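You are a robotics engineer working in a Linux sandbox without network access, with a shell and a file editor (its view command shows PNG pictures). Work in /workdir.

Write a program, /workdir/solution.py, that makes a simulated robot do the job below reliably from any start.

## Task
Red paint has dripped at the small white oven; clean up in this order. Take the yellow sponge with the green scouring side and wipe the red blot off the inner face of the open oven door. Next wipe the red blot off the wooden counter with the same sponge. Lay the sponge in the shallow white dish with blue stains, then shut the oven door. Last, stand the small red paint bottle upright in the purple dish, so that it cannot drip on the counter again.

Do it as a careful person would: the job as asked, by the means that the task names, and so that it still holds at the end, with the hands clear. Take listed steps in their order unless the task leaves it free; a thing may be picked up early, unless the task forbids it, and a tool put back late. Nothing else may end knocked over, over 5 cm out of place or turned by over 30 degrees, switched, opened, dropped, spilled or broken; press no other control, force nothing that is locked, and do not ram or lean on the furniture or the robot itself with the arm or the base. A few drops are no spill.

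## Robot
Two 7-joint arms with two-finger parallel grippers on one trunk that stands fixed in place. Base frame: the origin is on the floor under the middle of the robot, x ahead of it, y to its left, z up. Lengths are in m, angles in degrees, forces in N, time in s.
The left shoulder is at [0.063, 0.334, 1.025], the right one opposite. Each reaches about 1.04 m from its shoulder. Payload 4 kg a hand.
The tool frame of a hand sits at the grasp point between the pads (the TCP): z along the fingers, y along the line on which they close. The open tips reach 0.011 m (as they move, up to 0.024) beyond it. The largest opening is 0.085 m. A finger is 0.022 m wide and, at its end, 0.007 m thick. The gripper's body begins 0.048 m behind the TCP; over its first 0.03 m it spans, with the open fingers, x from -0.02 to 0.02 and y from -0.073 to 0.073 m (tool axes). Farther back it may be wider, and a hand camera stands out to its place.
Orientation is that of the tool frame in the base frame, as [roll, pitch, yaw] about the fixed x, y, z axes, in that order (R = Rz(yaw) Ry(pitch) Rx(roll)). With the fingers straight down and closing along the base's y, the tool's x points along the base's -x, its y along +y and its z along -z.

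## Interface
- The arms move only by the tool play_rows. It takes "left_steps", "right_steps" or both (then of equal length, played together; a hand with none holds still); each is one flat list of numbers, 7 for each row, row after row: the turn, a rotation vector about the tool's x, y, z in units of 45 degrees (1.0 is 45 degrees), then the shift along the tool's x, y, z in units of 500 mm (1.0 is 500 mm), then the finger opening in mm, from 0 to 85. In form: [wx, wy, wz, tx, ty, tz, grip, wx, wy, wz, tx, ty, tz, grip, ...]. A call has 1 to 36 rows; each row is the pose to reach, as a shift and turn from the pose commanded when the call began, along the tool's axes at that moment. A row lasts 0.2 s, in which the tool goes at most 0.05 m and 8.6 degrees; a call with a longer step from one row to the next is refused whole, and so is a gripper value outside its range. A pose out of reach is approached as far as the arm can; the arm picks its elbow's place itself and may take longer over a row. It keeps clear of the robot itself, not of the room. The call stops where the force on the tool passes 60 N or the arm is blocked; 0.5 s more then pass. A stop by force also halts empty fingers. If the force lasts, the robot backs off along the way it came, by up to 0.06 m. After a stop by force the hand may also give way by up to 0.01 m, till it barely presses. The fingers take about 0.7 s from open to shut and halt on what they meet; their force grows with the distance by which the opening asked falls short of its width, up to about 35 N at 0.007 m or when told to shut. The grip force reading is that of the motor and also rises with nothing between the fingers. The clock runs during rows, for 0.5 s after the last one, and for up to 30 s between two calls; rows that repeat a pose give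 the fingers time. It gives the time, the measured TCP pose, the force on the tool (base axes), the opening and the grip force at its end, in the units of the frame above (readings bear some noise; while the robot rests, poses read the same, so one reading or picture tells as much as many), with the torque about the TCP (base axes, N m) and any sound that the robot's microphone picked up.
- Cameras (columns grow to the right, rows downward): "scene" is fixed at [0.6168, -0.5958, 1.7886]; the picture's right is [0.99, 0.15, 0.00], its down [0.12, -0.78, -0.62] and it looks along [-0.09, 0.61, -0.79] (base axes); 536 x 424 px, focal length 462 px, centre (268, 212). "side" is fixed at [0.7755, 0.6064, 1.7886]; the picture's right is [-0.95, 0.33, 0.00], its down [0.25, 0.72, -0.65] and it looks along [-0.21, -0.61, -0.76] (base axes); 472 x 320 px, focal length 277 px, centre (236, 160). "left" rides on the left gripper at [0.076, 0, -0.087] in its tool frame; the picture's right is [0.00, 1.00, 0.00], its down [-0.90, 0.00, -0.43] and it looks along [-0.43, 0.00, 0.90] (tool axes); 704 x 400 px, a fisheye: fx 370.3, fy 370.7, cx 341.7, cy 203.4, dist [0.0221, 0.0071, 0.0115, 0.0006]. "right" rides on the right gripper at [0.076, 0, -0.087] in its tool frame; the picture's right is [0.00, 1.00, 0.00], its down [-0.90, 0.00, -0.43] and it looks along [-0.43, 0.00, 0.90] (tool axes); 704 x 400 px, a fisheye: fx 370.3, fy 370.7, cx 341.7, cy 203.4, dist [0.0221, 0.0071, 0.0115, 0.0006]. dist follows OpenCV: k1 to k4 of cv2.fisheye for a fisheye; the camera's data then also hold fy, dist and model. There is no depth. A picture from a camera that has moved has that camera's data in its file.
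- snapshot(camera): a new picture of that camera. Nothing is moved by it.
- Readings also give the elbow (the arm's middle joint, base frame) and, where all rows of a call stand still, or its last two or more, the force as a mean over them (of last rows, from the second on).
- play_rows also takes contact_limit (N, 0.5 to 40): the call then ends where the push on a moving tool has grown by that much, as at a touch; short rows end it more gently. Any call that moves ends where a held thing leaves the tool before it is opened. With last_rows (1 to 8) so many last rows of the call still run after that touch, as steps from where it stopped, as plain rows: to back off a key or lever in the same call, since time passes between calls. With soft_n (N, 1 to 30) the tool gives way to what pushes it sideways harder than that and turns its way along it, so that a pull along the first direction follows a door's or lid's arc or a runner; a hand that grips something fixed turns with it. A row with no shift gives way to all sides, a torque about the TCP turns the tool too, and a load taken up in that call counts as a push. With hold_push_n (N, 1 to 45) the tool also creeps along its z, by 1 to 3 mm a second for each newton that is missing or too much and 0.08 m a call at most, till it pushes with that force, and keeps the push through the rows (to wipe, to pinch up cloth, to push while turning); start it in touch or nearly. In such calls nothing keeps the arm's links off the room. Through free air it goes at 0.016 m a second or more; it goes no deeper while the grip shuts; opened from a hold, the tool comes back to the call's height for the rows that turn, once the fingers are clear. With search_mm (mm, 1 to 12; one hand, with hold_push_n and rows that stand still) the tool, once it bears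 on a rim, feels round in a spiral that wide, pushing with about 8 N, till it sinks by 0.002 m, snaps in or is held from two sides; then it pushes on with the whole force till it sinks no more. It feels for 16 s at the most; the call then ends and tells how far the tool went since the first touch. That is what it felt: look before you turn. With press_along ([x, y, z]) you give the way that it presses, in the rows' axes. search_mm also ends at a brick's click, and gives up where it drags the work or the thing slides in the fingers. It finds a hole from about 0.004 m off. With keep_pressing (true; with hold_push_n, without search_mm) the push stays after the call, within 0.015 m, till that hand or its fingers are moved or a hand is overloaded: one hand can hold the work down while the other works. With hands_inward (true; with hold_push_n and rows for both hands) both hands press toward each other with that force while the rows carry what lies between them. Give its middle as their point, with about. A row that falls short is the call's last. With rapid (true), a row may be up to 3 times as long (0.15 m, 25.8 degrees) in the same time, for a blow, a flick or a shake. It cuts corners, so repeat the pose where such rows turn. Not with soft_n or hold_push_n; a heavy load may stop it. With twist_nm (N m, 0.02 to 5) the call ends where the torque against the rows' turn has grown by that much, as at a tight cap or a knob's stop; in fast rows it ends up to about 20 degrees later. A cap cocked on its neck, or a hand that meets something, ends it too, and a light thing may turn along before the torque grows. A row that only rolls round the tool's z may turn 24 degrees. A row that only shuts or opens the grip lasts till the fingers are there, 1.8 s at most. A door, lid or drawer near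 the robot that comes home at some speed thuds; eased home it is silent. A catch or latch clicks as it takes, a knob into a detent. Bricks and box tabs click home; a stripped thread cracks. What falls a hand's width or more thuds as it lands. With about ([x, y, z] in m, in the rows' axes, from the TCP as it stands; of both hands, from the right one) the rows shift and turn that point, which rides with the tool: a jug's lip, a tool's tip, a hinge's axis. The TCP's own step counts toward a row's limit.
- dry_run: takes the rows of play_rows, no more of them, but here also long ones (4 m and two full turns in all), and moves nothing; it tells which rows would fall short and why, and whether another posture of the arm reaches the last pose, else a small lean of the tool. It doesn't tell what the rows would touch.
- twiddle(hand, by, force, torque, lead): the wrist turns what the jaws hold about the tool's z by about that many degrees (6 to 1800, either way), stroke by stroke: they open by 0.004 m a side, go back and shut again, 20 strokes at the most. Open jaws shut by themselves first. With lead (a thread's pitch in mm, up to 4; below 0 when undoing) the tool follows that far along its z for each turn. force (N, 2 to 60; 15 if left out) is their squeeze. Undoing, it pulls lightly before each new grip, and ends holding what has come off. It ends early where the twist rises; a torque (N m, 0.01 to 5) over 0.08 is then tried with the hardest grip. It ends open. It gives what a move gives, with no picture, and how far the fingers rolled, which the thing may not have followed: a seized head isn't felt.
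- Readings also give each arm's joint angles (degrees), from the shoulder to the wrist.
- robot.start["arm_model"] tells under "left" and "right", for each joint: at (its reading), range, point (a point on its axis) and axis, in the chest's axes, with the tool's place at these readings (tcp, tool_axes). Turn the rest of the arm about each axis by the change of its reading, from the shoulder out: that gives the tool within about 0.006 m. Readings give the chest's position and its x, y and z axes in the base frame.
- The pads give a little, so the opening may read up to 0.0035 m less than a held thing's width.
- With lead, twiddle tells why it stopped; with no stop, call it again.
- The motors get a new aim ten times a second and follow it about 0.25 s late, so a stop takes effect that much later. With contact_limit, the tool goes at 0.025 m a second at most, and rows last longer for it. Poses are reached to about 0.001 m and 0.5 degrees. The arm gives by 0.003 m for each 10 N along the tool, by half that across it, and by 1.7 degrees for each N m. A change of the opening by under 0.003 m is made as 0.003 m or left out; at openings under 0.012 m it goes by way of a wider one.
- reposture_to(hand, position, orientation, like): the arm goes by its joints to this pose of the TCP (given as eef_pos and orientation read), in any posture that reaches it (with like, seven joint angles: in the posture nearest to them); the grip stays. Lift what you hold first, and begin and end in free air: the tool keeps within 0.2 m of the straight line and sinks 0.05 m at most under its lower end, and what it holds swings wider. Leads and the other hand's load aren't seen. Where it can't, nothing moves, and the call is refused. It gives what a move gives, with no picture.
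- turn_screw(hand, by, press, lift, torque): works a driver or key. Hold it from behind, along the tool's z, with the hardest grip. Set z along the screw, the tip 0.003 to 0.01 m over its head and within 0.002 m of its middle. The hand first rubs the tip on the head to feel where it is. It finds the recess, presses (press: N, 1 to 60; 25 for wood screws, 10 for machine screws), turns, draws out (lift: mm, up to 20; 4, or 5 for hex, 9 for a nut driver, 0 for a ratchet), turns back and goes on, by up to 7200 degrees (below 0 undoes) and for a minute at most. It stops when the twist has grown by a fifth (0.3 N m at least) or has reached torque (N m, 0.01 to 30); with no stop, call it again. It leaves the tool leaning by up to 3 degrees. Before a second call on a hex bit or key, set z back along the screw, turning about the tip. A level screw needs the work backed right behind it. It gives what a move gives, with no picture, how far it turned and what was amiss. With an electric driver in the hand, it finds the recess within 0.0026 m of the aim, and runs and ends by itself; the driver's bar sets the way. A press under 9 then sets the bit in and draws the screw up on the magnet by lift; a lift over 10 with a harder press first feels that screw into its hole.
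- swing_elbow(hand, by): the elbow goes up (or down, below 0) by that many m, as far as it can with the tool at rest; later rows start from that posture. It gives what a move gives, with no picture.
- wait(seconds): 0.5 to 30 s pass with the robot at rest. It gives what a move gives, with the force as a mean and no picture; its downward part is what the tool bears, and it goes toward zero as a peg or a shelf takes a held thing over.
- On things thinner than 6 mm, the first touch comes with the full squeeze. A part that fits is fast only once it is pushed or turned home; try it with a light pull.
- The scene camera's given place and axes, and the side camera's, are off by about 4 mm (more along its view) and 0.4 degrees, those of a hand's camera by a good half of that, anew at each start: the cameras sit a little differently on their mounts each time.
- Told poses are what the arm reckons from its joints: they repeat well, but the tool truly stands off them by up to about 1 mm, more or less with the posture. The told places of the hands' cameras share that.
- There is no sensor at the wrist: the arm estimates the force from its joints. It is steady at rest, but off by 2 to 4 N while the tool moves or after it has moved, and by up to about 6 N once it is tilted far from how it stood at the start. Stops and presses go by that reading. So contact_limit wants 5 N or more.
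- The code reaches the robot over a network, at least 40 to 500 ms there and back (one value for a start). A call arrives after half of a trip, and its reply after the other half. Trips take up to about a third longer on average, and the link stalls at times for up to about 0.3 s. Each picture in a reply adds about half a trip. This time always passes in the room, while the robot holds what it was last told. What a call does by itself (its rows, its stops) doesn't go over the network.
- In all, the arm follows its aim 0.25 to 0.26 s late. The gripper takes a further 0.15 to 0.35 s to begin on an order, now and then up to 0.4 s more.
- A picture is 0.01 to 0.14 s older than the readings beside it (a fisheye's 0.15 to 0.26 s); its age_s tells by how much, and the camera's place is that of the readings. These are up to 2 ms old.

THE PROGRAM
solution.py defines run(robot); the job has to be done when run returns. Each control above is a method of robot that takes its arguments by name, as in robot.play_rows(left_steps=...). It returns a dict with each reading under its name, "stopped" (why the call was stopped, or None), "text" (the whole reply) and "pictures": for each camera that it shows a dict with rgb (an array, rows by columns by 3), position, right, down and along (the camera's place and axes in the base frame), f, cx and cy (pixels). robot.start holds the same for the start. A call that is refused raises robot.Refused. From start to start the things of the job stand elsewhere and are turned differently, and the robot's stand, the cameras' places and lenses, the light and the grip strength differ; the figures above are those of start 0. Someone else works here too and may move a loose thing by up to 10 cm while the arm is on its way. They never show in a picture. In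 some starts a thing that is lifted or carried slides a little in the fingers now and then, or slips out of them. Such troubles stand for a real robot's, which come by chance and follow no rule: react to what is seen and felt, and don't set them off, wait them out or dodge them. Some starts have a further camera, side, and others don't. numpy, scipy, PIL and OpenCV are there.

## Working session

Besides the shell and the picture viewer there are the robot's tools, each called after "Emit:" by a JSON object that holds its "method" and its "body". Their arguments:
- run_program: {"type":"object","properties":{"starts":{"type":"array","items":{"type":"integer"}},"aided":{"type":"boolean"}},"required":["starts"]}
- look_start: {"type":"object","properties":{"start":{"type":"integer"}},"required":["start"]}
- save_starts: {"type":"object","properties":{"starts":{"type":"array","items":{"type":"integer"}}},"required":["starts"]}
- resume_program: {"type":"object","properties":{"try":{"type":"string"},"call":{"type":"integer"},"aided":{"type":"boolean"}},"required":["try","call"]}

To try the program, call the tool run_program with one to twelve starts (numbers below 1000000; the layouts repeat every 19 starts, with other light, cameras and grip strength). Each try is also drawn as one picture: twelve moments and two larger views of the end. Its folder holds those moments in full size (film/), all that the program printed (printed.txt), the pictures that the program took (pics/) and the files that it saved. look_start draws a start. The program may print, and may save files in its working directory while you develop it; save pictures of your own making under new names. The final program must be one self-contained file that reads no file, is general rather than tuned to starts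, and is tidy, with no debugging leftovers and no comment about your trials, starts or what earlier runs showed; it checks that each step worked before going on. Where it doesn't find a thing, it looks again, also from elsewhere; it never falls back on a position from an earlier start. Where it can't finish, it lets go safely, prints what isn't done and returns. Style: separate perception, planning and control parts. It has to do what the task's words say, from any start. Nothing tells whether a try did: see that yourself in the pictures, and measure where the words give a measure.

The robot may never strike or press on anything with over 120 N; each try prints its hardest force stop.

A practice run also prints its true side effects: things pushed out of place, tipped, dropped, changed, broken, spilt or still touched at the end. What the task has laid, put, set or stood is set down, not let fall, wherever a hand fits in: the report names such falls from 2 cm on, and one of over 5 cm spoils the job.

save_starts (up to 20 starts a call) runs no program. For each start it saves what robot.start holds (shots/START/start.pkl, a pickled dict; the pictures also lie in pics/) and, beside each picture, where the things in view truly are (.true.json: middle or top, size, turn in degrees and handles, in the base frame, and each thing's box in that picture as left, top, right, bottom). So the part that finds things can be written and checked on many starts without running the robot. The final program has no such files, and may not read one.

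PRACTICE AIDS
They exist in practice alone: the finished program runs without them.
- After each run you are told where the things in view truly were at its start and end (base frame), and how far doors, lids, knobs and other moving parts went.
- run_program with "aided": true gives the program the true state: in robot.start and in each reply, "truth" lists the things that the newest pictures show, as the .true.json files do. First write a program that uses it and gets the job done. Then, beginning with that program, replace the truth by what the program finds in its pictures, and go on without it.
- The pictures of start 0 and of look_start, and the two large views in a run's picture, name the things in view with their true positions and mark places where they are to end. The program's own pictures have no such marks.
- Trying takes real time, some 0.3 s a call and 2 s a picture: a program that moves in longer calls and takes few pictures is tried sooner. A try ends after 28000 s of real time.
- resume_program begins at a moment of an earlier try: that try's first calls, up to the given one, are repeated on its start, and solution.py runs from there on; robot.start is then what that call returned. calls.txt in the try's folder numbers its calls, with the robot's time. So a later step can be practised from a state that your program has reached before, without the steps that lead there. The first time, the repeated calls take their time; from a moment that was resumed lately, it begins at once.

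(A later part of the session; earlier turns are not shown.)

Emit:
{"method": "run_program", "body": {"starts": [44,45,46,47,48,49,50,51,52,53,54,55], "aided": true}}

```text
start 44: the program ran to its end; ended at 265 s after 109 calls; force stops 0; side effects: none; picture: runs/012_start44/film.png
truly, at the start (base frame, m): sponge middle [0.638, -0.073, 0.916]; mixing dish middle [0.77, -0.05, 0.91], turned 0.0 degrees; clay oven door middle [0.667, -0.311, 0.938], turned to 82.7 degrees (shut 0.0, open 88.0); separated paint bottle middle [0.695, 0.093, 0.949], turned -128.0 degrees; bead sorting dish middle [0.688, 0.225, 0.918], turned -93.0 degrees
truly, at the end (base frame, m): sponge middle [0.778, -0.048, 0.926]; mixing dish middle [0.77, -0.05, 0.91], turned 0.0 degrees; clay oven door middle [0.787, -0.311, 1.043], turned to -0.0 degrees (shut 0.0, open 88.0); separated paint bottle middle [0.686, 0.222, 0.953], turned -128.0 degrees; bead sorting dish middle [0.688, 0.223, 0.918], turned -95.0 degrees; sealed bead barrel middle [0.61, 0.41, 0.95], turned 0.0 degrees; lump of clay middle [0.579, 0.528, 0.914]; bead tumbler start key middle [0.85, 0.27, 1.012], slid to -0.0 (shut 0.0, open 0.003); lump of clay middle [0.672, 0.527, 0.916]; clay star middle [0.924, -0.324, 1.169], turned 40.0 degrees; bead tumbler front roller middle [0.846, 0.38, 0.94], turned to 0.0 degrees (shut 0.0, open 360.0); clay star middle [0.925, -0.373, 1.169], turned 0.0 degrees; clay oven temperature dial middle [0.773, -0.532, 1.092], turned to 0.0 degrees (shut 0.0, open 270.0); bead tumbler middle [0.88, 0.343, 0.955], turned -90.0 degrees; baking tile middle [0.95, -0.35, 1.163], turned 0.0 degrees
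truly, parts that move: clay oven door turns from 0 (shut) to 88 (open) degrees: 82.7 at the start, -0 to 82.7 on the way, -0 at the end; bead tumbler start key slides from 0 (shut) to 3 (open) mm: -0 at the start, -0 to -0 on the way, -0 at the end; bead tumbler front roller turns from 0 (shut) to 360 (open) degrees: 0 at the start, 0 to 0 on the way, 0 at the end; clay oven temperature dial turns from 0 (shut) to 270 (open) degrees: 0 at the start, 0 to 0 on the way, 0 at the end; clay scale tare button slides from 0 (shut) to 2 (open) mm: -0 at the start, -0 to -0 on the way, -0 at the end; clay oven timer dial turns from 0 (shut) to 270 (open) degrees: -0 at the start, -0 to -0 on the way, -0 at the end; bead tumbler rear roller turns from 0 (shut) to 360 (open) degrees: 0 at the start, 0 to 0 on the way, 0 at the end; paint shaker start key slides from 0 (shut) to 3 (open) mm: -0 at the start, -0 to -0 on the way, -0 at the end
Done: look over the counter.
Done: wipe the oven door.
Done: wipe the counter.
Starting over: the white dish is no longer under the hand.
Done: lay the sponge in the white dish.
Done: shut the oven door.
Done: stand the paint bottle in the purple dish.

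start 45: the program ran to its end; ended at 283 s after 124 calls; force stops 0; side effects: none; picture: runs/012_start45/film.png
truly, at the start (base frame, m): sponge middle [0.645, -0.093, 0.916]; mixing dish middle [0.77, -0.05, 0.91], turned 0.0 degrees; clay oven door middle [0.667, -0.311, 0.938], turned to 82.7 degrees (shut 0.0, open 88.0); separated paint bottle middle [0.601, 0.303, 0.949], turned -8.0 degrees; bead sorting dish middle [0.715, 0.237, 0.918], turned 72.0 degrees
truly, at the end (base frame, m): sponge middle [0.776, -0.05, 0.923]; mixing dish middle [0.775, -0.05, 0.91], turned 0.0 degrees; clay oven door middle [0.787, -0.311, 1.043], turned to -0.0 degrees (shut 0.0, open 88.0); separated paint bottle middle [0.713, 0.237, 0.953], turned -28.0 degrees; bead sorting dish middle [0.715, 0.237, 0.918], turned 72.0 degrees; sealed bead barrel middle [0.61, 0.41, 0.95], turned 0.0 degrees; lump of clay middle [0.579, 0.528, 0.914]; bead tumbler start key middle [0.85, 0.27, 1.012], slid to -0.0 (shut 0.0, open 0.003); lump of clay middle [0.672, 0.527, 0.916]; clay star middle [0.924, -0.324, 1.169], turned 40.0 degrees; bead tumbler front roller middle [0.846, 0.38, 0.94], turned to 0.0 degrees (shut 0.0, open 360.0); clay star middle [0.925, -0.373, 1.169], turned 0.0 degrees; clay oven temperature dial middle [0.773, -0.532, 1.092], turned to 0.0 degrees (shut 0.0, open 270.0); bead tumbler middle [0.88, 0.343, 0.955], turned -90.0 degrees; baking tile middle [0.95, -0.35, 1.163], turned 0.0 degrees
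truly, parts that move: clay oven door turns from 0 (shut) to 88 (open) degrees: 82.7 at the start, -0 to 82.7 on the way, -0 at the end; bead tumbler start key slides from 0 (shut) to 3 (open) mm: -0 at the start, -0 to -0 on the way, -0 at the end; bead tumbler front roller turns from 0 (shut) to 360 (open) degrees: 0 at the start, 0 to 0 on the way, 0 at the end; clay oven temperature dial turns from 0 (shut) to 270 (open) degrees: 0 at the start, 0 to 0 on the way, 0 at the end; clay scale tare button slides from 0 (shut) to 2 (open) mm: -0 at the start, -0 to -0 on the way, -0 at the end; clay oven timer dial turns from 0 (shut) to 270 (open) degrees: -0 at the start, -0 to -0 on the way, -0 at the end; bead tumbler rear roller turns from 0 (shut) to 360 (open) degrees: 0 at the start, 0 to 0 on the way, 0 at the end; paint shaker start key slides from 0 (shut) to 3 (open) mm: -0 at the start, -0 to -0 on the way, -0 at the end
Done: look over the counter.
Starting over: what the hand held has slipped out.
Done: wipe the oven door.
Done: wipe the counter.
Done: lay the sponge in the white dish.
Done: shut the oven door.
Done: stand the paint bottle in the purple dish.

start 46: the program ran to its end; ended at 170 s after 79 calls; force stops 0; side effects: none; picture: runs/012_start46/film.png
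truly, at the start (base frame, m): sponge middle [0.564, -0.165, 0.916]; mixing dish middle [0.77, -0.1, 0.91], turned 0.0 degrees; clay oven door middle [0.667, -0.361, 0.938], turned to 82.7 degrees (shut 0.0, open 88.0); separated paint bottle middle [0.527, 0.232, 0.949], turned -172.0 degrees; bead sorting dish middle [0.694, 0.106, 0.918], turned -178.0 degrees
truly, at the end (base frame, m): sponge middle [0.56, -0.157, 0.916]; mixing dish middle [0.77, -0.1, 0.91], turned 0.0 degrees; clay oven door middle [0.667, -0.361, 0.938], turned to 82.7 degrees (shut 0.0, open 88.0); separated paint bottle middle [0.527, 0.232, 0.949], turned -172.0 degrees; bead sorting dish middle [0.694, 0.106, 0.918], turned -178.0 degrees; sealed bead barrel middle [0.61, 0.36, 0.95], turned 0.0 degrees; lump of clay middle [0.579, 0.478, 0.914]; lump of clay middle [0.672, 0.477, 0.916]; bead tumbler start key middle [0.85, 0.22, 1.012], slid to -0.0 (shut 0.0, open 0.003); bead tumbler front roller middle [0.846, 0.33, 0.94], turned to 0.0 degrees (shut 0.0, open 360.0); clay star middle [0.924, -0.374, 1.169], turned 40.0 degrees; separated paint bottle middle [0.6, 0.67, 0.949], turned -90.0 degrees
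truly, parts that move: clay oven door turns from 0 (shut) to 88 (open) degrees: 82.7 at the start, 82.7 to 82.7 on the way, 82.7 at the end; bead tumbler start key slides from 0 (shut) to 3 (open) mm: -0 at the start, -0 to -0 on the way, -0 at the end; bead tumbler front roller turns from 0 (shut) to 360 (open) degrees: 0 at the start, 0 to 0 on the way, 0 at the end; clay scale tare button slides from 0 (shut) to 2 (open) mm: -0 at the start, -0 to -0 on the way, -0 at the end; gift bows drawer slides from 0 (shut) to 350 (open) mm: 0 at the start, 0 to 0 on the way, 0 at the end
Done: look over the counter.
Stopped: the sponge cannot be gripped. Not done: wipe the oven door; wipe the counter; lay the sponge in the white dish; shut the oven door; stand the paint bottle in the purple dish.

start 47: the program ran to its end; ended at 172 s after 86 calls; force stops 0; side effects: none; picture: runs/012_start47/film.png
truly, at the start (base frame, m): sponge middle [0.556, -0.114, 0.916]; mixing dish middle [0.746, -0.051, 0.91], turned 87.0 degrees; clay oven door middle [0.667, -0.311, 0.938], turned to 82.7 degrees (shut 0.0, open 88.0); separated paint bottle middle [0.54, 0.224, 0.949], turned 118.0 degrees; bead sorting dish middle [0.692, 0.192, 0.918], turned 158.0 degrees
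truly, at the end (base frame, m): sponge middle [0.562, -0.109, 0.916]; mixing dish middle [0.746, -0.051, 0.91], turned 87.0 degrees; clay oven door middle [0.667, -0.311, 0.938], turned to 82.7 degrees (shut 0.0, open 88.0); separated paint bottle middle [0.54, 0.224, 0.949], turned 118.0 degrees; bead sorting dish middle [0.692, 0.192, 0.918], turned 158.0 degrees; sealed bead barrel middle [0.61, 0.41, 0.95], turned 0.0 degrees; lump of clay middle [0.579, 0.528, 0.914]; bead tumbler start key middle [0.85, 0.27, 1.012], slid to -0.0 (shut 0.0, open 0.003); lump of clay middle [0.672, 0.527, 0.916]; clay star middle [0.924, -0.324, 1.169], turned 40.0 degrees; bead tumbler front roller middle [0.846, 0.38, 0.94], turned to 0.0 degrees (shut 0.0, open 360.0); clay star middle [0.925, -0.373, 1.169], turned 0.0 degrees; clay oven temperature dial middle [0.773, -0.532, 1.092], turned to -0.0 degrees (shut 0.0, open 270.0); bead tumbler middle [0.88, 0.343, 0.955], turned -90.0 degrees; baking tile middle [0.95, -0.35, 1.163], turned 0.0 degrees
truly, parts that move: clay oven door turns from 0 (shut) to 88 (open) degrees: 82.7 at the start, 82.7 to 82.7 on the way, 82.7 at the end; bead tumbler start key slides from 0 (shut) to 3 (open) mm: -0 at the start, -0 to -0 on the way, -0 at the end; bead tumbler front roller turns from 0 (shut) to 360 (open) degrees: 0 at the start, 0 to 0 on the way, 0 at the end; clay oven temperature dial turns from 0 (shut) to 270 (open) degrees: -0 at the start, -0 to -0 on the way, -0 at the end; clay scale tare button slides from 0 (shut) to 2 (open) mm: -0 at the start, -0 to -0 on the way, -0 at the end; gift bows drawer slides from 0 (shut) to 350 (open) mm: 0 at the start, 0 to 0 on the way, 0 at the end
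Done: look over the counter.
Stopped: the sponge cannot be gripped. Not done: wipe the oven door; wipe the counter; lay the sponge in the white dish; shut the oven door; stand the paint bottle in the purple dish.

start 48: the program ran to its end; ended at 233 s after 85 calls; force stops 0; side effects: none; picture: runs/012_start48/film.png
truly, at the start (base frame, m): sponge middle [0.61, -0.132, 0.916]; mixing dish middle [0.77, -0.1, 0.91], turned 0.0 degrees; clay oven door middle [0.667, -0.361, 0.938], turned to 82.7 degrees (shut 0.0, open 88.0); separated paint bottle middle [0.75, 0.331, 0.949], turned -177.0 degrees; bead sorting dish middle [0.678, 0.161, 0.918], turned -36.0 degrees
truly, at the end (base frame, m): sponge middle [0.768, -0.097, 0.923]; mixing dish middle [0.768, -0.1, 0.91], turned 0.0 degrees; clay oven door middle [0.787, -0.361, 1.043], turned to -0.0 degrees (shut 0.0, open 88.0); separated paint bottle middle [0.75, 0.331, 0.949], turned -177.0 degrees; bead sorting dish middle [0.678, 0.161, 0.918], turned -36.0 degrees; sealed bead barrel middle [0.61, 0.36, 0.95], turned 0.0 degrees; lump of clay middle [0.579, 0.478, 0.914]; lump of clay middle [0.672, 0.477, 0.916]; bead tumbler start key middle [0.85, 0.22, 1.012], slid to -0.0 (shut 0.0, open 0.003); bead tumbler front roller middle [0.846, 0.33, 0.94], turned to 0.0 degrees (shut 0.0, open 360.0); clay star middle [0.924, -0.374, 1.169], turned 40.0 degrees; separated paint bottle middle [0.6, 0.67, 0.949], turned -90.0 degrees
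truly, parts that move: clay oven door turns from 0 (shut) to 88 (open) degrees: 82.7 at the start, -0 to 82.7 on the way, -0 at the end; bead tumbler start key slides from 0 (shut) to 3 (open) mm: -0 at the start, -0 to -0 on the way, -0 at the end; bead tumbler front roller turns from 0 (shut) to 360 (open) degrees: 0 at the start, 0 to 0 on the way, 0 at the end; clay scale tare button slides from 0 (shut) to 2 (open) mm: -0 at the start, -0 to -0 on the way, -0 at the end; clay oven timer dial turns from 0 (shut) to 270 (open) degrees: -0 at the start, -0 to -0 on the way, -0 at the end; clay oven temperature dial turns from 0 (shut) to 270 (open) degrees: 0 at the start, 0 to 0 on the way, 0 at the end; bead tumbler rear roller turns from 0 (shut) to 360 (open) degrees: 0 at the start, 0 to 0 on the way, 0 at the end; paint shaker start key slides from 0 (shut) to 3 (open) mm: -0 at the start, -0 to -0 on the way, -0 at the end
Done: look over the counter.
Done: wipe the oven door.
Done: wipe the counter.
Starting over: the white dish is no longer under the hand.
Starting over: the white dish is no longer under the hand.
Done: lay the sponge in the white dish.
Done: shut the oven door.
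Stopped: the paint bottle cannot be gripped. Not done: stand the paint bottle in the purple dish.

start 49: the program ran to its end; ended at 303 s after 125 calls; force stops 0; side effects: none; picture: runs/012_start49/film.png
truly, at the start (base frame, m): sponge middle [0.61, -0.115, 0.916]; mixing dish middle [0.77, -0.05, 0.91], turned 0.0 degrees; clay oven door middle [0.667, -0.311, 0.938], turned to 82.7 degrees (shut 0.0, open 88.0); separated paint bottle middle [0.54, 0.248, 0.949], turned 126.0 degrees; bead sorting dish middle [0.701, 0.193, 0.918], turned -28.0 degrees
truly, at the end (base frame, m): sponge middle [0.769, -0.052, 0.923]; mixing dish middle [0.768, -0.051, 0.91], turned 0.0 degrees; clay oven door middle [0.787, -0.311, 1.043], turned to -0.0 degrees (shut 0.0, open 88.0); separated paint bottle middle [0.699, 0.192, 0.953], turned 65.0 degrees; bead sorting dish middle [0.701, 0.193, 0.918], turned -28.0 degrees; sealed bead barrel middle [0.61, 0.41, 0.95], turned 0.0 degrees; lump of clay middle [0.579, 0.528, 0.914]; bead tumbler start key middle [0.85, 0.27, 1.012], slid to -0.0 (shut 0.0, open 0.003); lump of clay middle [0.672, 0.527, 0.916]; clay star middle [0.924, -0.324, 1.169], turned 40.0 degrees; bead tumbler front roller middle [0.846, 0.38, 0.94], turned to 0.0 degrees (shut 0.0, open 360.0); clay star middle [0.925, -0.373, 1.169], turned 0.0 degrees; clay oven temperature dial middle [0.773, -0.532, 1.092], turned to 0.0 degrees (shut 0.0, open 270.0); bead tumbler middle [0.88, 0.343, 0.955], turned -90.0 degrees; baking tile middle [0.95, -0.35, 1.163], turned 0.0 degrees
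truly, parts that move: clay oven door turns from 0 (shut) to 88 (open) degrees: 82.7 at the start, -0 to 82.7 on the way, -0 at the end; bead tumbler start key slides from 0 (shut) to 3 (open) mm: -0 at the start, -0 to -0 on the way, -0 at the end; bead tumbler front roller turns from 0 (shut) to 360 (open) degrees: 0 at the start, 0 to 0 on the way, 0 at the end; clay oven temperature dial turns from 0 (shut) to 270 (open) degrees: 0 at the start, 0 to 0 on the way, 0 at the end; clay scale tare button slides from 0 (shut) to 2 (open) mm: -0 at the start, -0 to -0 on the way, -0 at the end; clay oven timer dial turns from 0 (shut) to 270 (open) degrees: -0 at the start, -0 to -0 on the way, -0 at the end; bead tumbler rear roller turns from 0 (shut) to 360 (open) degrees: 0 at the start, 0 to 0 on the way, 0 at the end; paint shaker start key slides from 0 (shut) to 3 (open) mm: -0 at the start, -0 to -0 on the way, -0 at the end
Done: look over the counter.
Done: wipe the oven door.
Done: wipe the counter.
Done: lay the sponge in the white dish.
Done: shut the oven door.
Done: stand the paint bottle in the purple dish.

start 50: the program ran to its end; ended at 244 s after 96 calls; force stops 0; side effects: none; picture: runs/012_start50/film.png
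truly, at the start (base frame, m): sponge middle [0.587, -0.091, 0.916]; mixing dish middle [0.82, -0.05, 0.91], turned 0.0 degrees; clay oven door middle [0.717, -0.311, 0.938], turned to 82.7 degrees (shut 0.0, open 88.0); separated paint bottle middle [0.65, 0.121, 0.949], turned -146.0 degrees; bead sorting dish middle [0.743, 0.235, 0.918], turned -176.0 degrees
truly, at the end (base frame, m): sponge middle [0.821, -0.05, 0.923]; mixing dish middle [0.819, -0.05, 0.91], turned 0.0 degrees; clay oven door middle [0.837, -0.311, 1.043], turned to -0.0 degrees (shut 0.0, open 88.0); separated paint bottle middle [0.743, 0.234, 0.953], turned -136.0 degrees; bead sorting dish middle [0.743, 0.235, 0.918], turned -176.0 degrees; sealed bead barrel middle [0.66, 0.41, 0.95], turned 0.0 degrees; lump of clay middle [0.629, 0.528, 0.914]; lump of clay middle [0.722, 0.527, 0.916]; bead tumbler start key middle [0.9, 0.27, 1.012], slid to -0.0 (shut 0.0, open 0.003)
truly, parts that move: clay oven door turns from 0 (shut) to 88 (open) degrees: 82.7 at the start, -0 to 82.7 on the way, -0 at the end; bead tumbler start key slides from 0 (shut) to 3 (open) mm: -0 at the start, -0 to -0 on the way, -0 at the end; clay oven temperature dial turns from 0 (shut) to 270 (open) degrees: 0 at the start, 0 to 0 on the way, 0 at the end; clay scale tare button slides from 0 (shut) to 2 (open) mm: -0 at the start, -0 to -0 on the way, -0 at the end; gift bows drawer slides from 0 (shut) to 350 (open) mm: 0 at the start, 0 to 0 on the way, 0 at the end; clay oven timer dial turns from 0 (shut) to 270 (open) degrees: -0 at the start, -0 to -0 on the way, -0 at the end; bead tumbler front roller turns from 0 (shut) to 360 (open) degrees: 0 at the start, 0 to 0 on the way, 0 at the end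; bead tumbler rear roller turns from 0 (shut) to 360 (open) degrees: 0 at the start, 0 to 0 on the way, 0 at the end
Done: look over the counter.
Done: wipe the oven door.
Done: wipe the counter.
Done: lay the sponge in the white dish.
Done: shut the oven door.
Done: stand the paint bottle in the purple dish.

start 51: the program ran to its end; ended at 181 s after 85 calls; force stops 0; side effects: none; picture: runs/012_start51/film.png
truly, at the start (base frame, m): sponge middle [0.602, -0.1, 0.916]; mixing dish middle [0.785, 0.114, 0.91], turned -89.0 degrees; clay oven door middle [0.717, -0.311, 0.938], turned to 82.7 degrees (shut 0.0, open 88.0); separated paint bottle middle [0.648, 0.154, 0.949], turned -110.0 degrees; bead sorting dish middle [0.773, 0.276, 0.918], turned -168.0 degrees
truly, at the end (base frame, m): sponge middle [0.786, 0.116, 0.923]; mixing dish middle [0.784, 0.114, 0.91], turned -88.0 degrees; clay oven door middle [0.837, -0.311, 1.043], turned to -0.0 degrees (shut 0.0, open 88.0); separated paint bottle middle [0.774, 0.278, 0.953], turned -102.0 degrees; bead sorting dish middle [0.773, 0.276, 0.918], turned -168.0 degrees; sealed bead barrel middle [0.66, 0.41, 0.95], turned 0.0 degrees; lump of clay middle [0.629, 0.528, 0.914]; lump of clay middle [0.722, 0.527, 0.916]; bead tumbler start key middle [0.9, 0.27, 1.012], slid to -0.0 (shut 0.0, open 0.003)
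truly, parts that move: clay oven door turns from 0 (shut) to 88 (open) degrees: 82.7 at the start, -0 to 82.7 on the way, -0 at the end; bead tumbler start key slides from 0 (shut) to 3 (open) mm: -0 at the start, -0 to -0 on the way, -0 at the end; clay scale tare button slides from 0 (shut) to 2 (open) mm: -0 at the start, -0 to -0 on the way, -0 at the end; gift bows drawer slides from 0 (shut) to 350 (open) mm: 0 at the start, 0 to 0 on the way, 0 at the end; clay oven timer dial turns from 0 (shut) to 270 (open) degrees: -0 at the start, -0 to -0 on the way, -0 at the end; clay oven temperature dial turns from 0 (shut) to 270 (open) degrees: 0 at the start, 0 to 0 on the way, 0 at the end; bead tumbler front roller turns from 0 (shut) to 360 (open) degrees: 0 at the start, 0 to 0 on the way, 0 at the end; bead tumbler rear roller turns from 0 (shut) to 360 (open) degrees: 0 at the start, 0 to 0 on the way, 0 at the end
Done: look over the counter.
Done: wipe the oven door.
Done: wipe the counter.
Done: lay the sponge in the white dish.
Done: shut the oven door.
Done: stand the paint bottle in the purple dish.

start 52: the program ran to its end; ended at 170 s after 78 calls; force stops 0; side effects: none; picture: runs/012_start52/film.png
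truly, at the start (base frame, m): sponge middle [0.548, -0.101, 0.916]; mixing dish middle [0.77, -0.05, 0.91], turned 0.0 degrees; clay oven door middle [0.667, -0.311, 0.938], turned to 82.7 degrees (shut 0.0, open 88.0); separated paint bottle middle [0.567, 0.268, 0.949], turned -156.0 degrees; bead sorting dish middle [0.69, 0.247, 0.918], turned -114.0 degrees
truly, at the end (base frame, m): sponge middle [0.771, -0.051, 0.923]; mixing dish middle [0.769, -0.051, 0.91], turned 0.0 degrees; clay oven door middle [0.787, -0.311, 1.043], turned to -0.0 degrees (shut 0.0, open 88.0); separated paint bottle middle [0.691, 0.247, 0.953], turned -145.0 degrees; bead sorting dish middle [0.69, 0.247, 0.918], turned -114.0 degrees; sealed bead barrel middle [0.61, 0.41, 0.95], turned 0.0 degrees; lump of clay middle [0.579, 0.528, 0.914]; bead tumbler start key middle [0.85, 0.27, 1.012], slid to -0.0 (shut 0.0, open 0.003); lump of clay middle [0.672, 0.527, 0.916]; clay star middle [0.924, -0.324, 1.169], turned 40.0 degrees; bead tumbler front roller middle [0.846, 0.38, 0.94], turned to 0.0 degrees (shut 0.0, open 360.0); clay star middle [0.925, -0.373, 1.169], turned 0.0 degrees; clay oven temperature dial middle [0.773, -0.532, 1.092], turned to 0.0 degrees (shut 0.0, open 270.0); bead tumbler middle [0.88, 0.343, 0.955], turned -90.0 degrees; baking tile middle [0.95, -0.35, 1.163], turned 0.0 degrees
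truly, parts that move: clay oven door turns from 0 (shut) to 88 (open) degrees: 82.7 at the start, -0 to 82.7 on the way, -0 at the end; bead tumbler start key slides from 0 (shut) to 3 (open) mm: -0 at the start, -0 to -0 on the way, -0 at the end; bead tumbler front roller turns from 0 (shut) to 360 (open) degrees: 0 at the start, 0 to 0 on the way, 0 at the end; clay oven temperature dial turns from 0 (shut) to 270 (open) degrees: 0 at the start, 0 to 0 on the way, 0 at the end; clay scale tare button slides from 0 (shut) to 2 (open) mm: -0 at the start, -0 to -0 on the way, -0 at the end; gift bows drawer slides from 0 (shut) to 350 (open) mm: 0 at the start, 0 to 0 on the way, 0 at the end; clay oven timer dial turns from 0 (shut) to 270 (open) degrees: -0 at the start, -0 to -0 on the way, -0 at the end; bead tumbler rear roller turns from 0 (shut) to 360 (open) degrees: 0 at the start, 0 to 0 on the way, 0 at the end
Done: look over the counter.
Done: wipe the oven door.
Done: wipe the counter.
Done: lay the sponge in the white dish.
Done: shut the oven door.
Done: stand the paint bottle in the purple dish.

start 53: the program ran to its end; ended at 257 s after 106 calls; force stops 0; side effects: none; picture: runs/012_start53/film.png
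truly, at the start (base frame, m): sponge middle [0.558, -0.022, 0.916]; mixing dish middle [0.759, -0.02, 0.91], turned 88.0 degrees; clay oven door middle [0.667, -0.261, 0.938], turned to 82.7 degrees (shut 0.0, open 88.0); separated paint bottle middle [0.603, 0.282, 0.949], turned -58.0 degrees; bead sorting dish middle [0.73, 0.29, 0.918], turned 0.0 degrees
truly, at the end (base frame, m): sponge middle [0.766, -0.016, 0.925]; mixing dish middle [0.761, -0.019, 0.91], turned 88.0 degrees; clay oven door middle [0.787, -0.261, 1.043], turned to -0.0 degrees (shut 0.0, open 88.0); separated paint bottle middle [0.731, 0.29, 0.953], turned -48.0 degrees; bead sorting dish middle [0.73, 0.29, 0.918], turned 0.0 degrees; sealed bead barrel middle [0.61, 0.46, 0.95], turned 0.0 degrees; bead tumbler start key middle [0.85, 0.32, 1.012], slid to -0.0 (shut 0.0, open 0.003); lump of clay middle [0.579, 0.578, 0.914]; clay star middle [0.924, -0.274, 1.169], turned 40.0 degrees; clay oven temperature dial middle [0.773, -0.482, 1.092], turned to 0.0 degrees (shut 0.0, open 270.0); lump of clay middle [0.672, 0.577, 0.916]; clay star middle [0.925, -0.323, 1.169], turned 0.0 degrees; bead tumbler front roller middle [0.846, 0.43, 0.94], turned to 0.0 degrees (shut 0.0, open 360.0); baking tile middle [0.95, -0.3, 1.163], turned 0.0 degrees; bead tumbler middle [0.88, 0.393, 0.955], turned -90.0 degrees; clay oven timer dial middle [0.773, -0.482, 0.994], turned to -0.0 degrees (shut 0.0, open 270.0)
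truly, parts that move: clay oven door turns from 0 (shut) to 88 (open) degrees: 82.7 at the start, -0 to 82.7 on the way, -0 at the end; bead tumbler start key slides from 0 (shut) to 3 (open) mm: -0 at the start, -0 to -0 on the way, -0 at the end; bead tumbler front roller turns from 0 (shut) to 360 (open) degrees: 0 at the start, 0 to 0 on the way, 0 at the end; clay oven temperature dial turns from 0 (shut) to 270 (open) degrees: 0 at the start, 0 to 0 on the way, 0 at the end; clay oven timer dial turns from 0 (shut) to 270 (open) degrees: -0 at the start, -0 to -0 on the way, -0 at the end; clay scale tare button slides from 0 (shut) to 2 (open) mm: -0 at the start, -0 to -0 on the way, -0 at the end; gift bows drawer slides from 0 (shut) to 350 (open) mm: 0 at the start, 0 to 0 on the way, 0 at the end; bead tumbler rear roller turns from 0 (shut) to 360 (open) degrees: 0 at the start, 0 to 0 on the way, 0 at the end
Done: look over the counter.
Done: wipe the oven door.
Done: wipe the counter.
Done: lay the sponge in the white dish.
Done: shut the oven door.
Done: stand the paint bottle in the purple dish.

start 54: the program ran to its end; ended at 181 s after 85 calls; force stops 0; side effects: none; picture: runs/012_start54/film.png
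truly, at the start (base frame, m): sponge middle [0.607, -0.175, 0.916]; mixing dish middle [0.82, -0.1, 0.91], turned 0.0 degrees; clay oven door middle [0.717, -0.361, 0.938], turned to 82.7 degrees (shut 0.0, open 88.0); separated paint bottle middle [0.709, 0.26, 0.949], turned 59.0 degrees; bead sorting dish middle [0.804, 0.086, 0.918], turned 177.0 degrees
truly, at the end (base frame, m): sponge middle [0.824, -0.102, 0.923]; mixing dish middle [0.822, -0.1, 0.91], turned 0.0 degrees; clay oven door middle [0.837, -0.361, 1.043], turned to -0.0 degrees (shut 0.0, open 88.0); separated paint bottle middle [0.807, 0.084, 0.953], turned 0.0 degrees; bead sorting dish middle [0.804, 0.086, 0.918], turned 177.0 degrees; sealed bead barrel middle [0.66, 0.36, 0.95], turned 0.0 degrees; lump of clay middle [0.629, 0.478, 0.914]; lump of clay middle [0.722, 0.477, 0.916]; bead tumbler start key middle [0.9, 0.22, 1.012], slid to -0.0 (shut 0.0, open 0.003)
truly, parts that move: clay oven door turns from 0 (shut) to 88 (open) degrees: 82.7 at the start, -0 to 82.7 on the way, -0 at the end; bead tumbler start key slides from 0 (shut) to 3 (open) mm: -0 at the start, -0 to -0 on the way, -0 at the end; clay scale tare button slides from 0 (shut) to 2 (open) mm: -0 at the start, -0 to -0 on the way, -0 at the end; gift bows drawer slides from 0 (shut) to 350 (open) mm: 0 at the start, 0 to 0 on the way, 0 at the end; clay oven temperature dial turns from 0 (shut) to 270 (open) degrees: 0 at the start, 0 to 0 on the way, 0 at the end; clay oven timer dial turns from 0 (shut) to 270 (open) degrees: -0 at the start, -0 to -0 on the way, -0 at the end; bead tumbler front roller turns from 0 (shut) to 360 (open) degrees: 0 at the start, 0 to 0 on the way, 0 at the end; bead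 tumbler rear roller turns from 0 (shut) to 360 (open) degrees: 0 at the start, 0 to 0 on the way, 0 at the end
Done: look over the counter.
Done: wipe the oven door.
Done: wipe the counter.
Done: lay the sponge in the white dish.
Done: shut the oven door.
Done: stand the paint bottle in the purple dish.

start 55: the program ran to its end; ended at 271 s after 113 calls; force stops 0; side effects: none; picture: runs/012_start55/film.png
truly, at the start (base frame, m): sponge middle [0.568, -0.044, 0.916]; mixing dish middle [0.77, 0.0, 0.91], turned 0.0 degrees; clay oven door middle [0.667, -0.261, 0.938], turned to 82.7 degrees (shut 0.0, open 88.0); separated paint bottle middle [0.711, 0.473, 0.949], turned -7.0 degrees; bead sorting dish middle [0.686, 0.246, 0.918], turned 94.0 degrees
truly, at the end (base frame, m): sponge middle [0.782, 0.001, 0.924]; mixing dish middle [0.78, 0.001, 0.91], turned 1.0 degrees; clay oven door middle [0.787, -0.261, 1.043], turned to -0.0 degrees (shut 0.0, open 88.0); separated paint bottle middle [0.689, 0.245, 0.953], turned -11.0 degrees; bead sorting dish middle [0.686, 0.246, 0.918], turned 94.0 degrees; sealed bead barrel middle [0.61, 0.46, 0.95], turned 0.0 degrees; bead tumbler start key middle [0.85, 0.32, 1.012], slid to -0.0 (shut 0.0, open 0.003); lump of clay middle [0.579, 0.578, 0.914]; clay star middle [0.924, -0.274, 1.169], turned 40.0 degrees; clay oven temperature dial middle [0.773, -0.482, 1.092], turned to 0.0 degrees (shut 0.0, open 270.0); clay star middle [0.925, -0.323, 1.169], turned 0.0 degrees; lump of clay middle [0.672, 0.577, 0.916]; bead tumbler front roller middle [0.846, 0.43, 0.94], turned to 0.0 degrees (shut 0.0, open 360.0); baking tile middle [0.95, -0.3, 1.163], turned 0.0 degrees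; bead tumbler middle [0.88, 0.393, 0.955], turned -90.0 degrees; clay oven timer dial middle [0.773, -0.482, 0.994], turned to -0.0 degrees (shut 0.0, open 270.0)
truly, parts that move: clay oven door turns from 0 (shut) to 88 (open) degrees: 82.7 at the start, -0 to 82.7 on the way, -0 at the end; bead tumbler start key slides from 0 (shut) to 3 (open) mm: -0 at the start, -0 to -0 on the way, -0 at the end; bead tumbler front roller turns from 0 (shut) to 360 (open) degrees: 0 at the start, 0 to 0 on the way, 0 at the end; clay oven temperature dial turns from 0 (shut) to 270 (open) degrees: 0 at the start, 0 to 0 on the way, 0 at the end; clay oven timer dial turns from 0 (shut) to 270 (open) degrees: -0 at the start, -0 to -0 on the way, -0 at the end; clay scale tare button slides from 0 (shut) to 2 (open) mm: -0 at the start, -0 to -0 on the way, -0 at the end; paint shaker start key slides from 0 (shut) to 3 (open) mm: -0 at the start, -0 to -0 on the way, -0 at the end; bead tumbler rear roller turns from 0 (shut) to 360 (open) degrees: 0 at the start, 0 to 0 on the way, 0 at the end
Done: look over the counter.
Starting over: the fingers met something beside the sponge.
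Done: wipe the oven door.
Done: wipe the counter.
Done: lay the sponge in the white dish.
Done: shut the oven door.
Done: stand the paint bottle in the purple dish.
```

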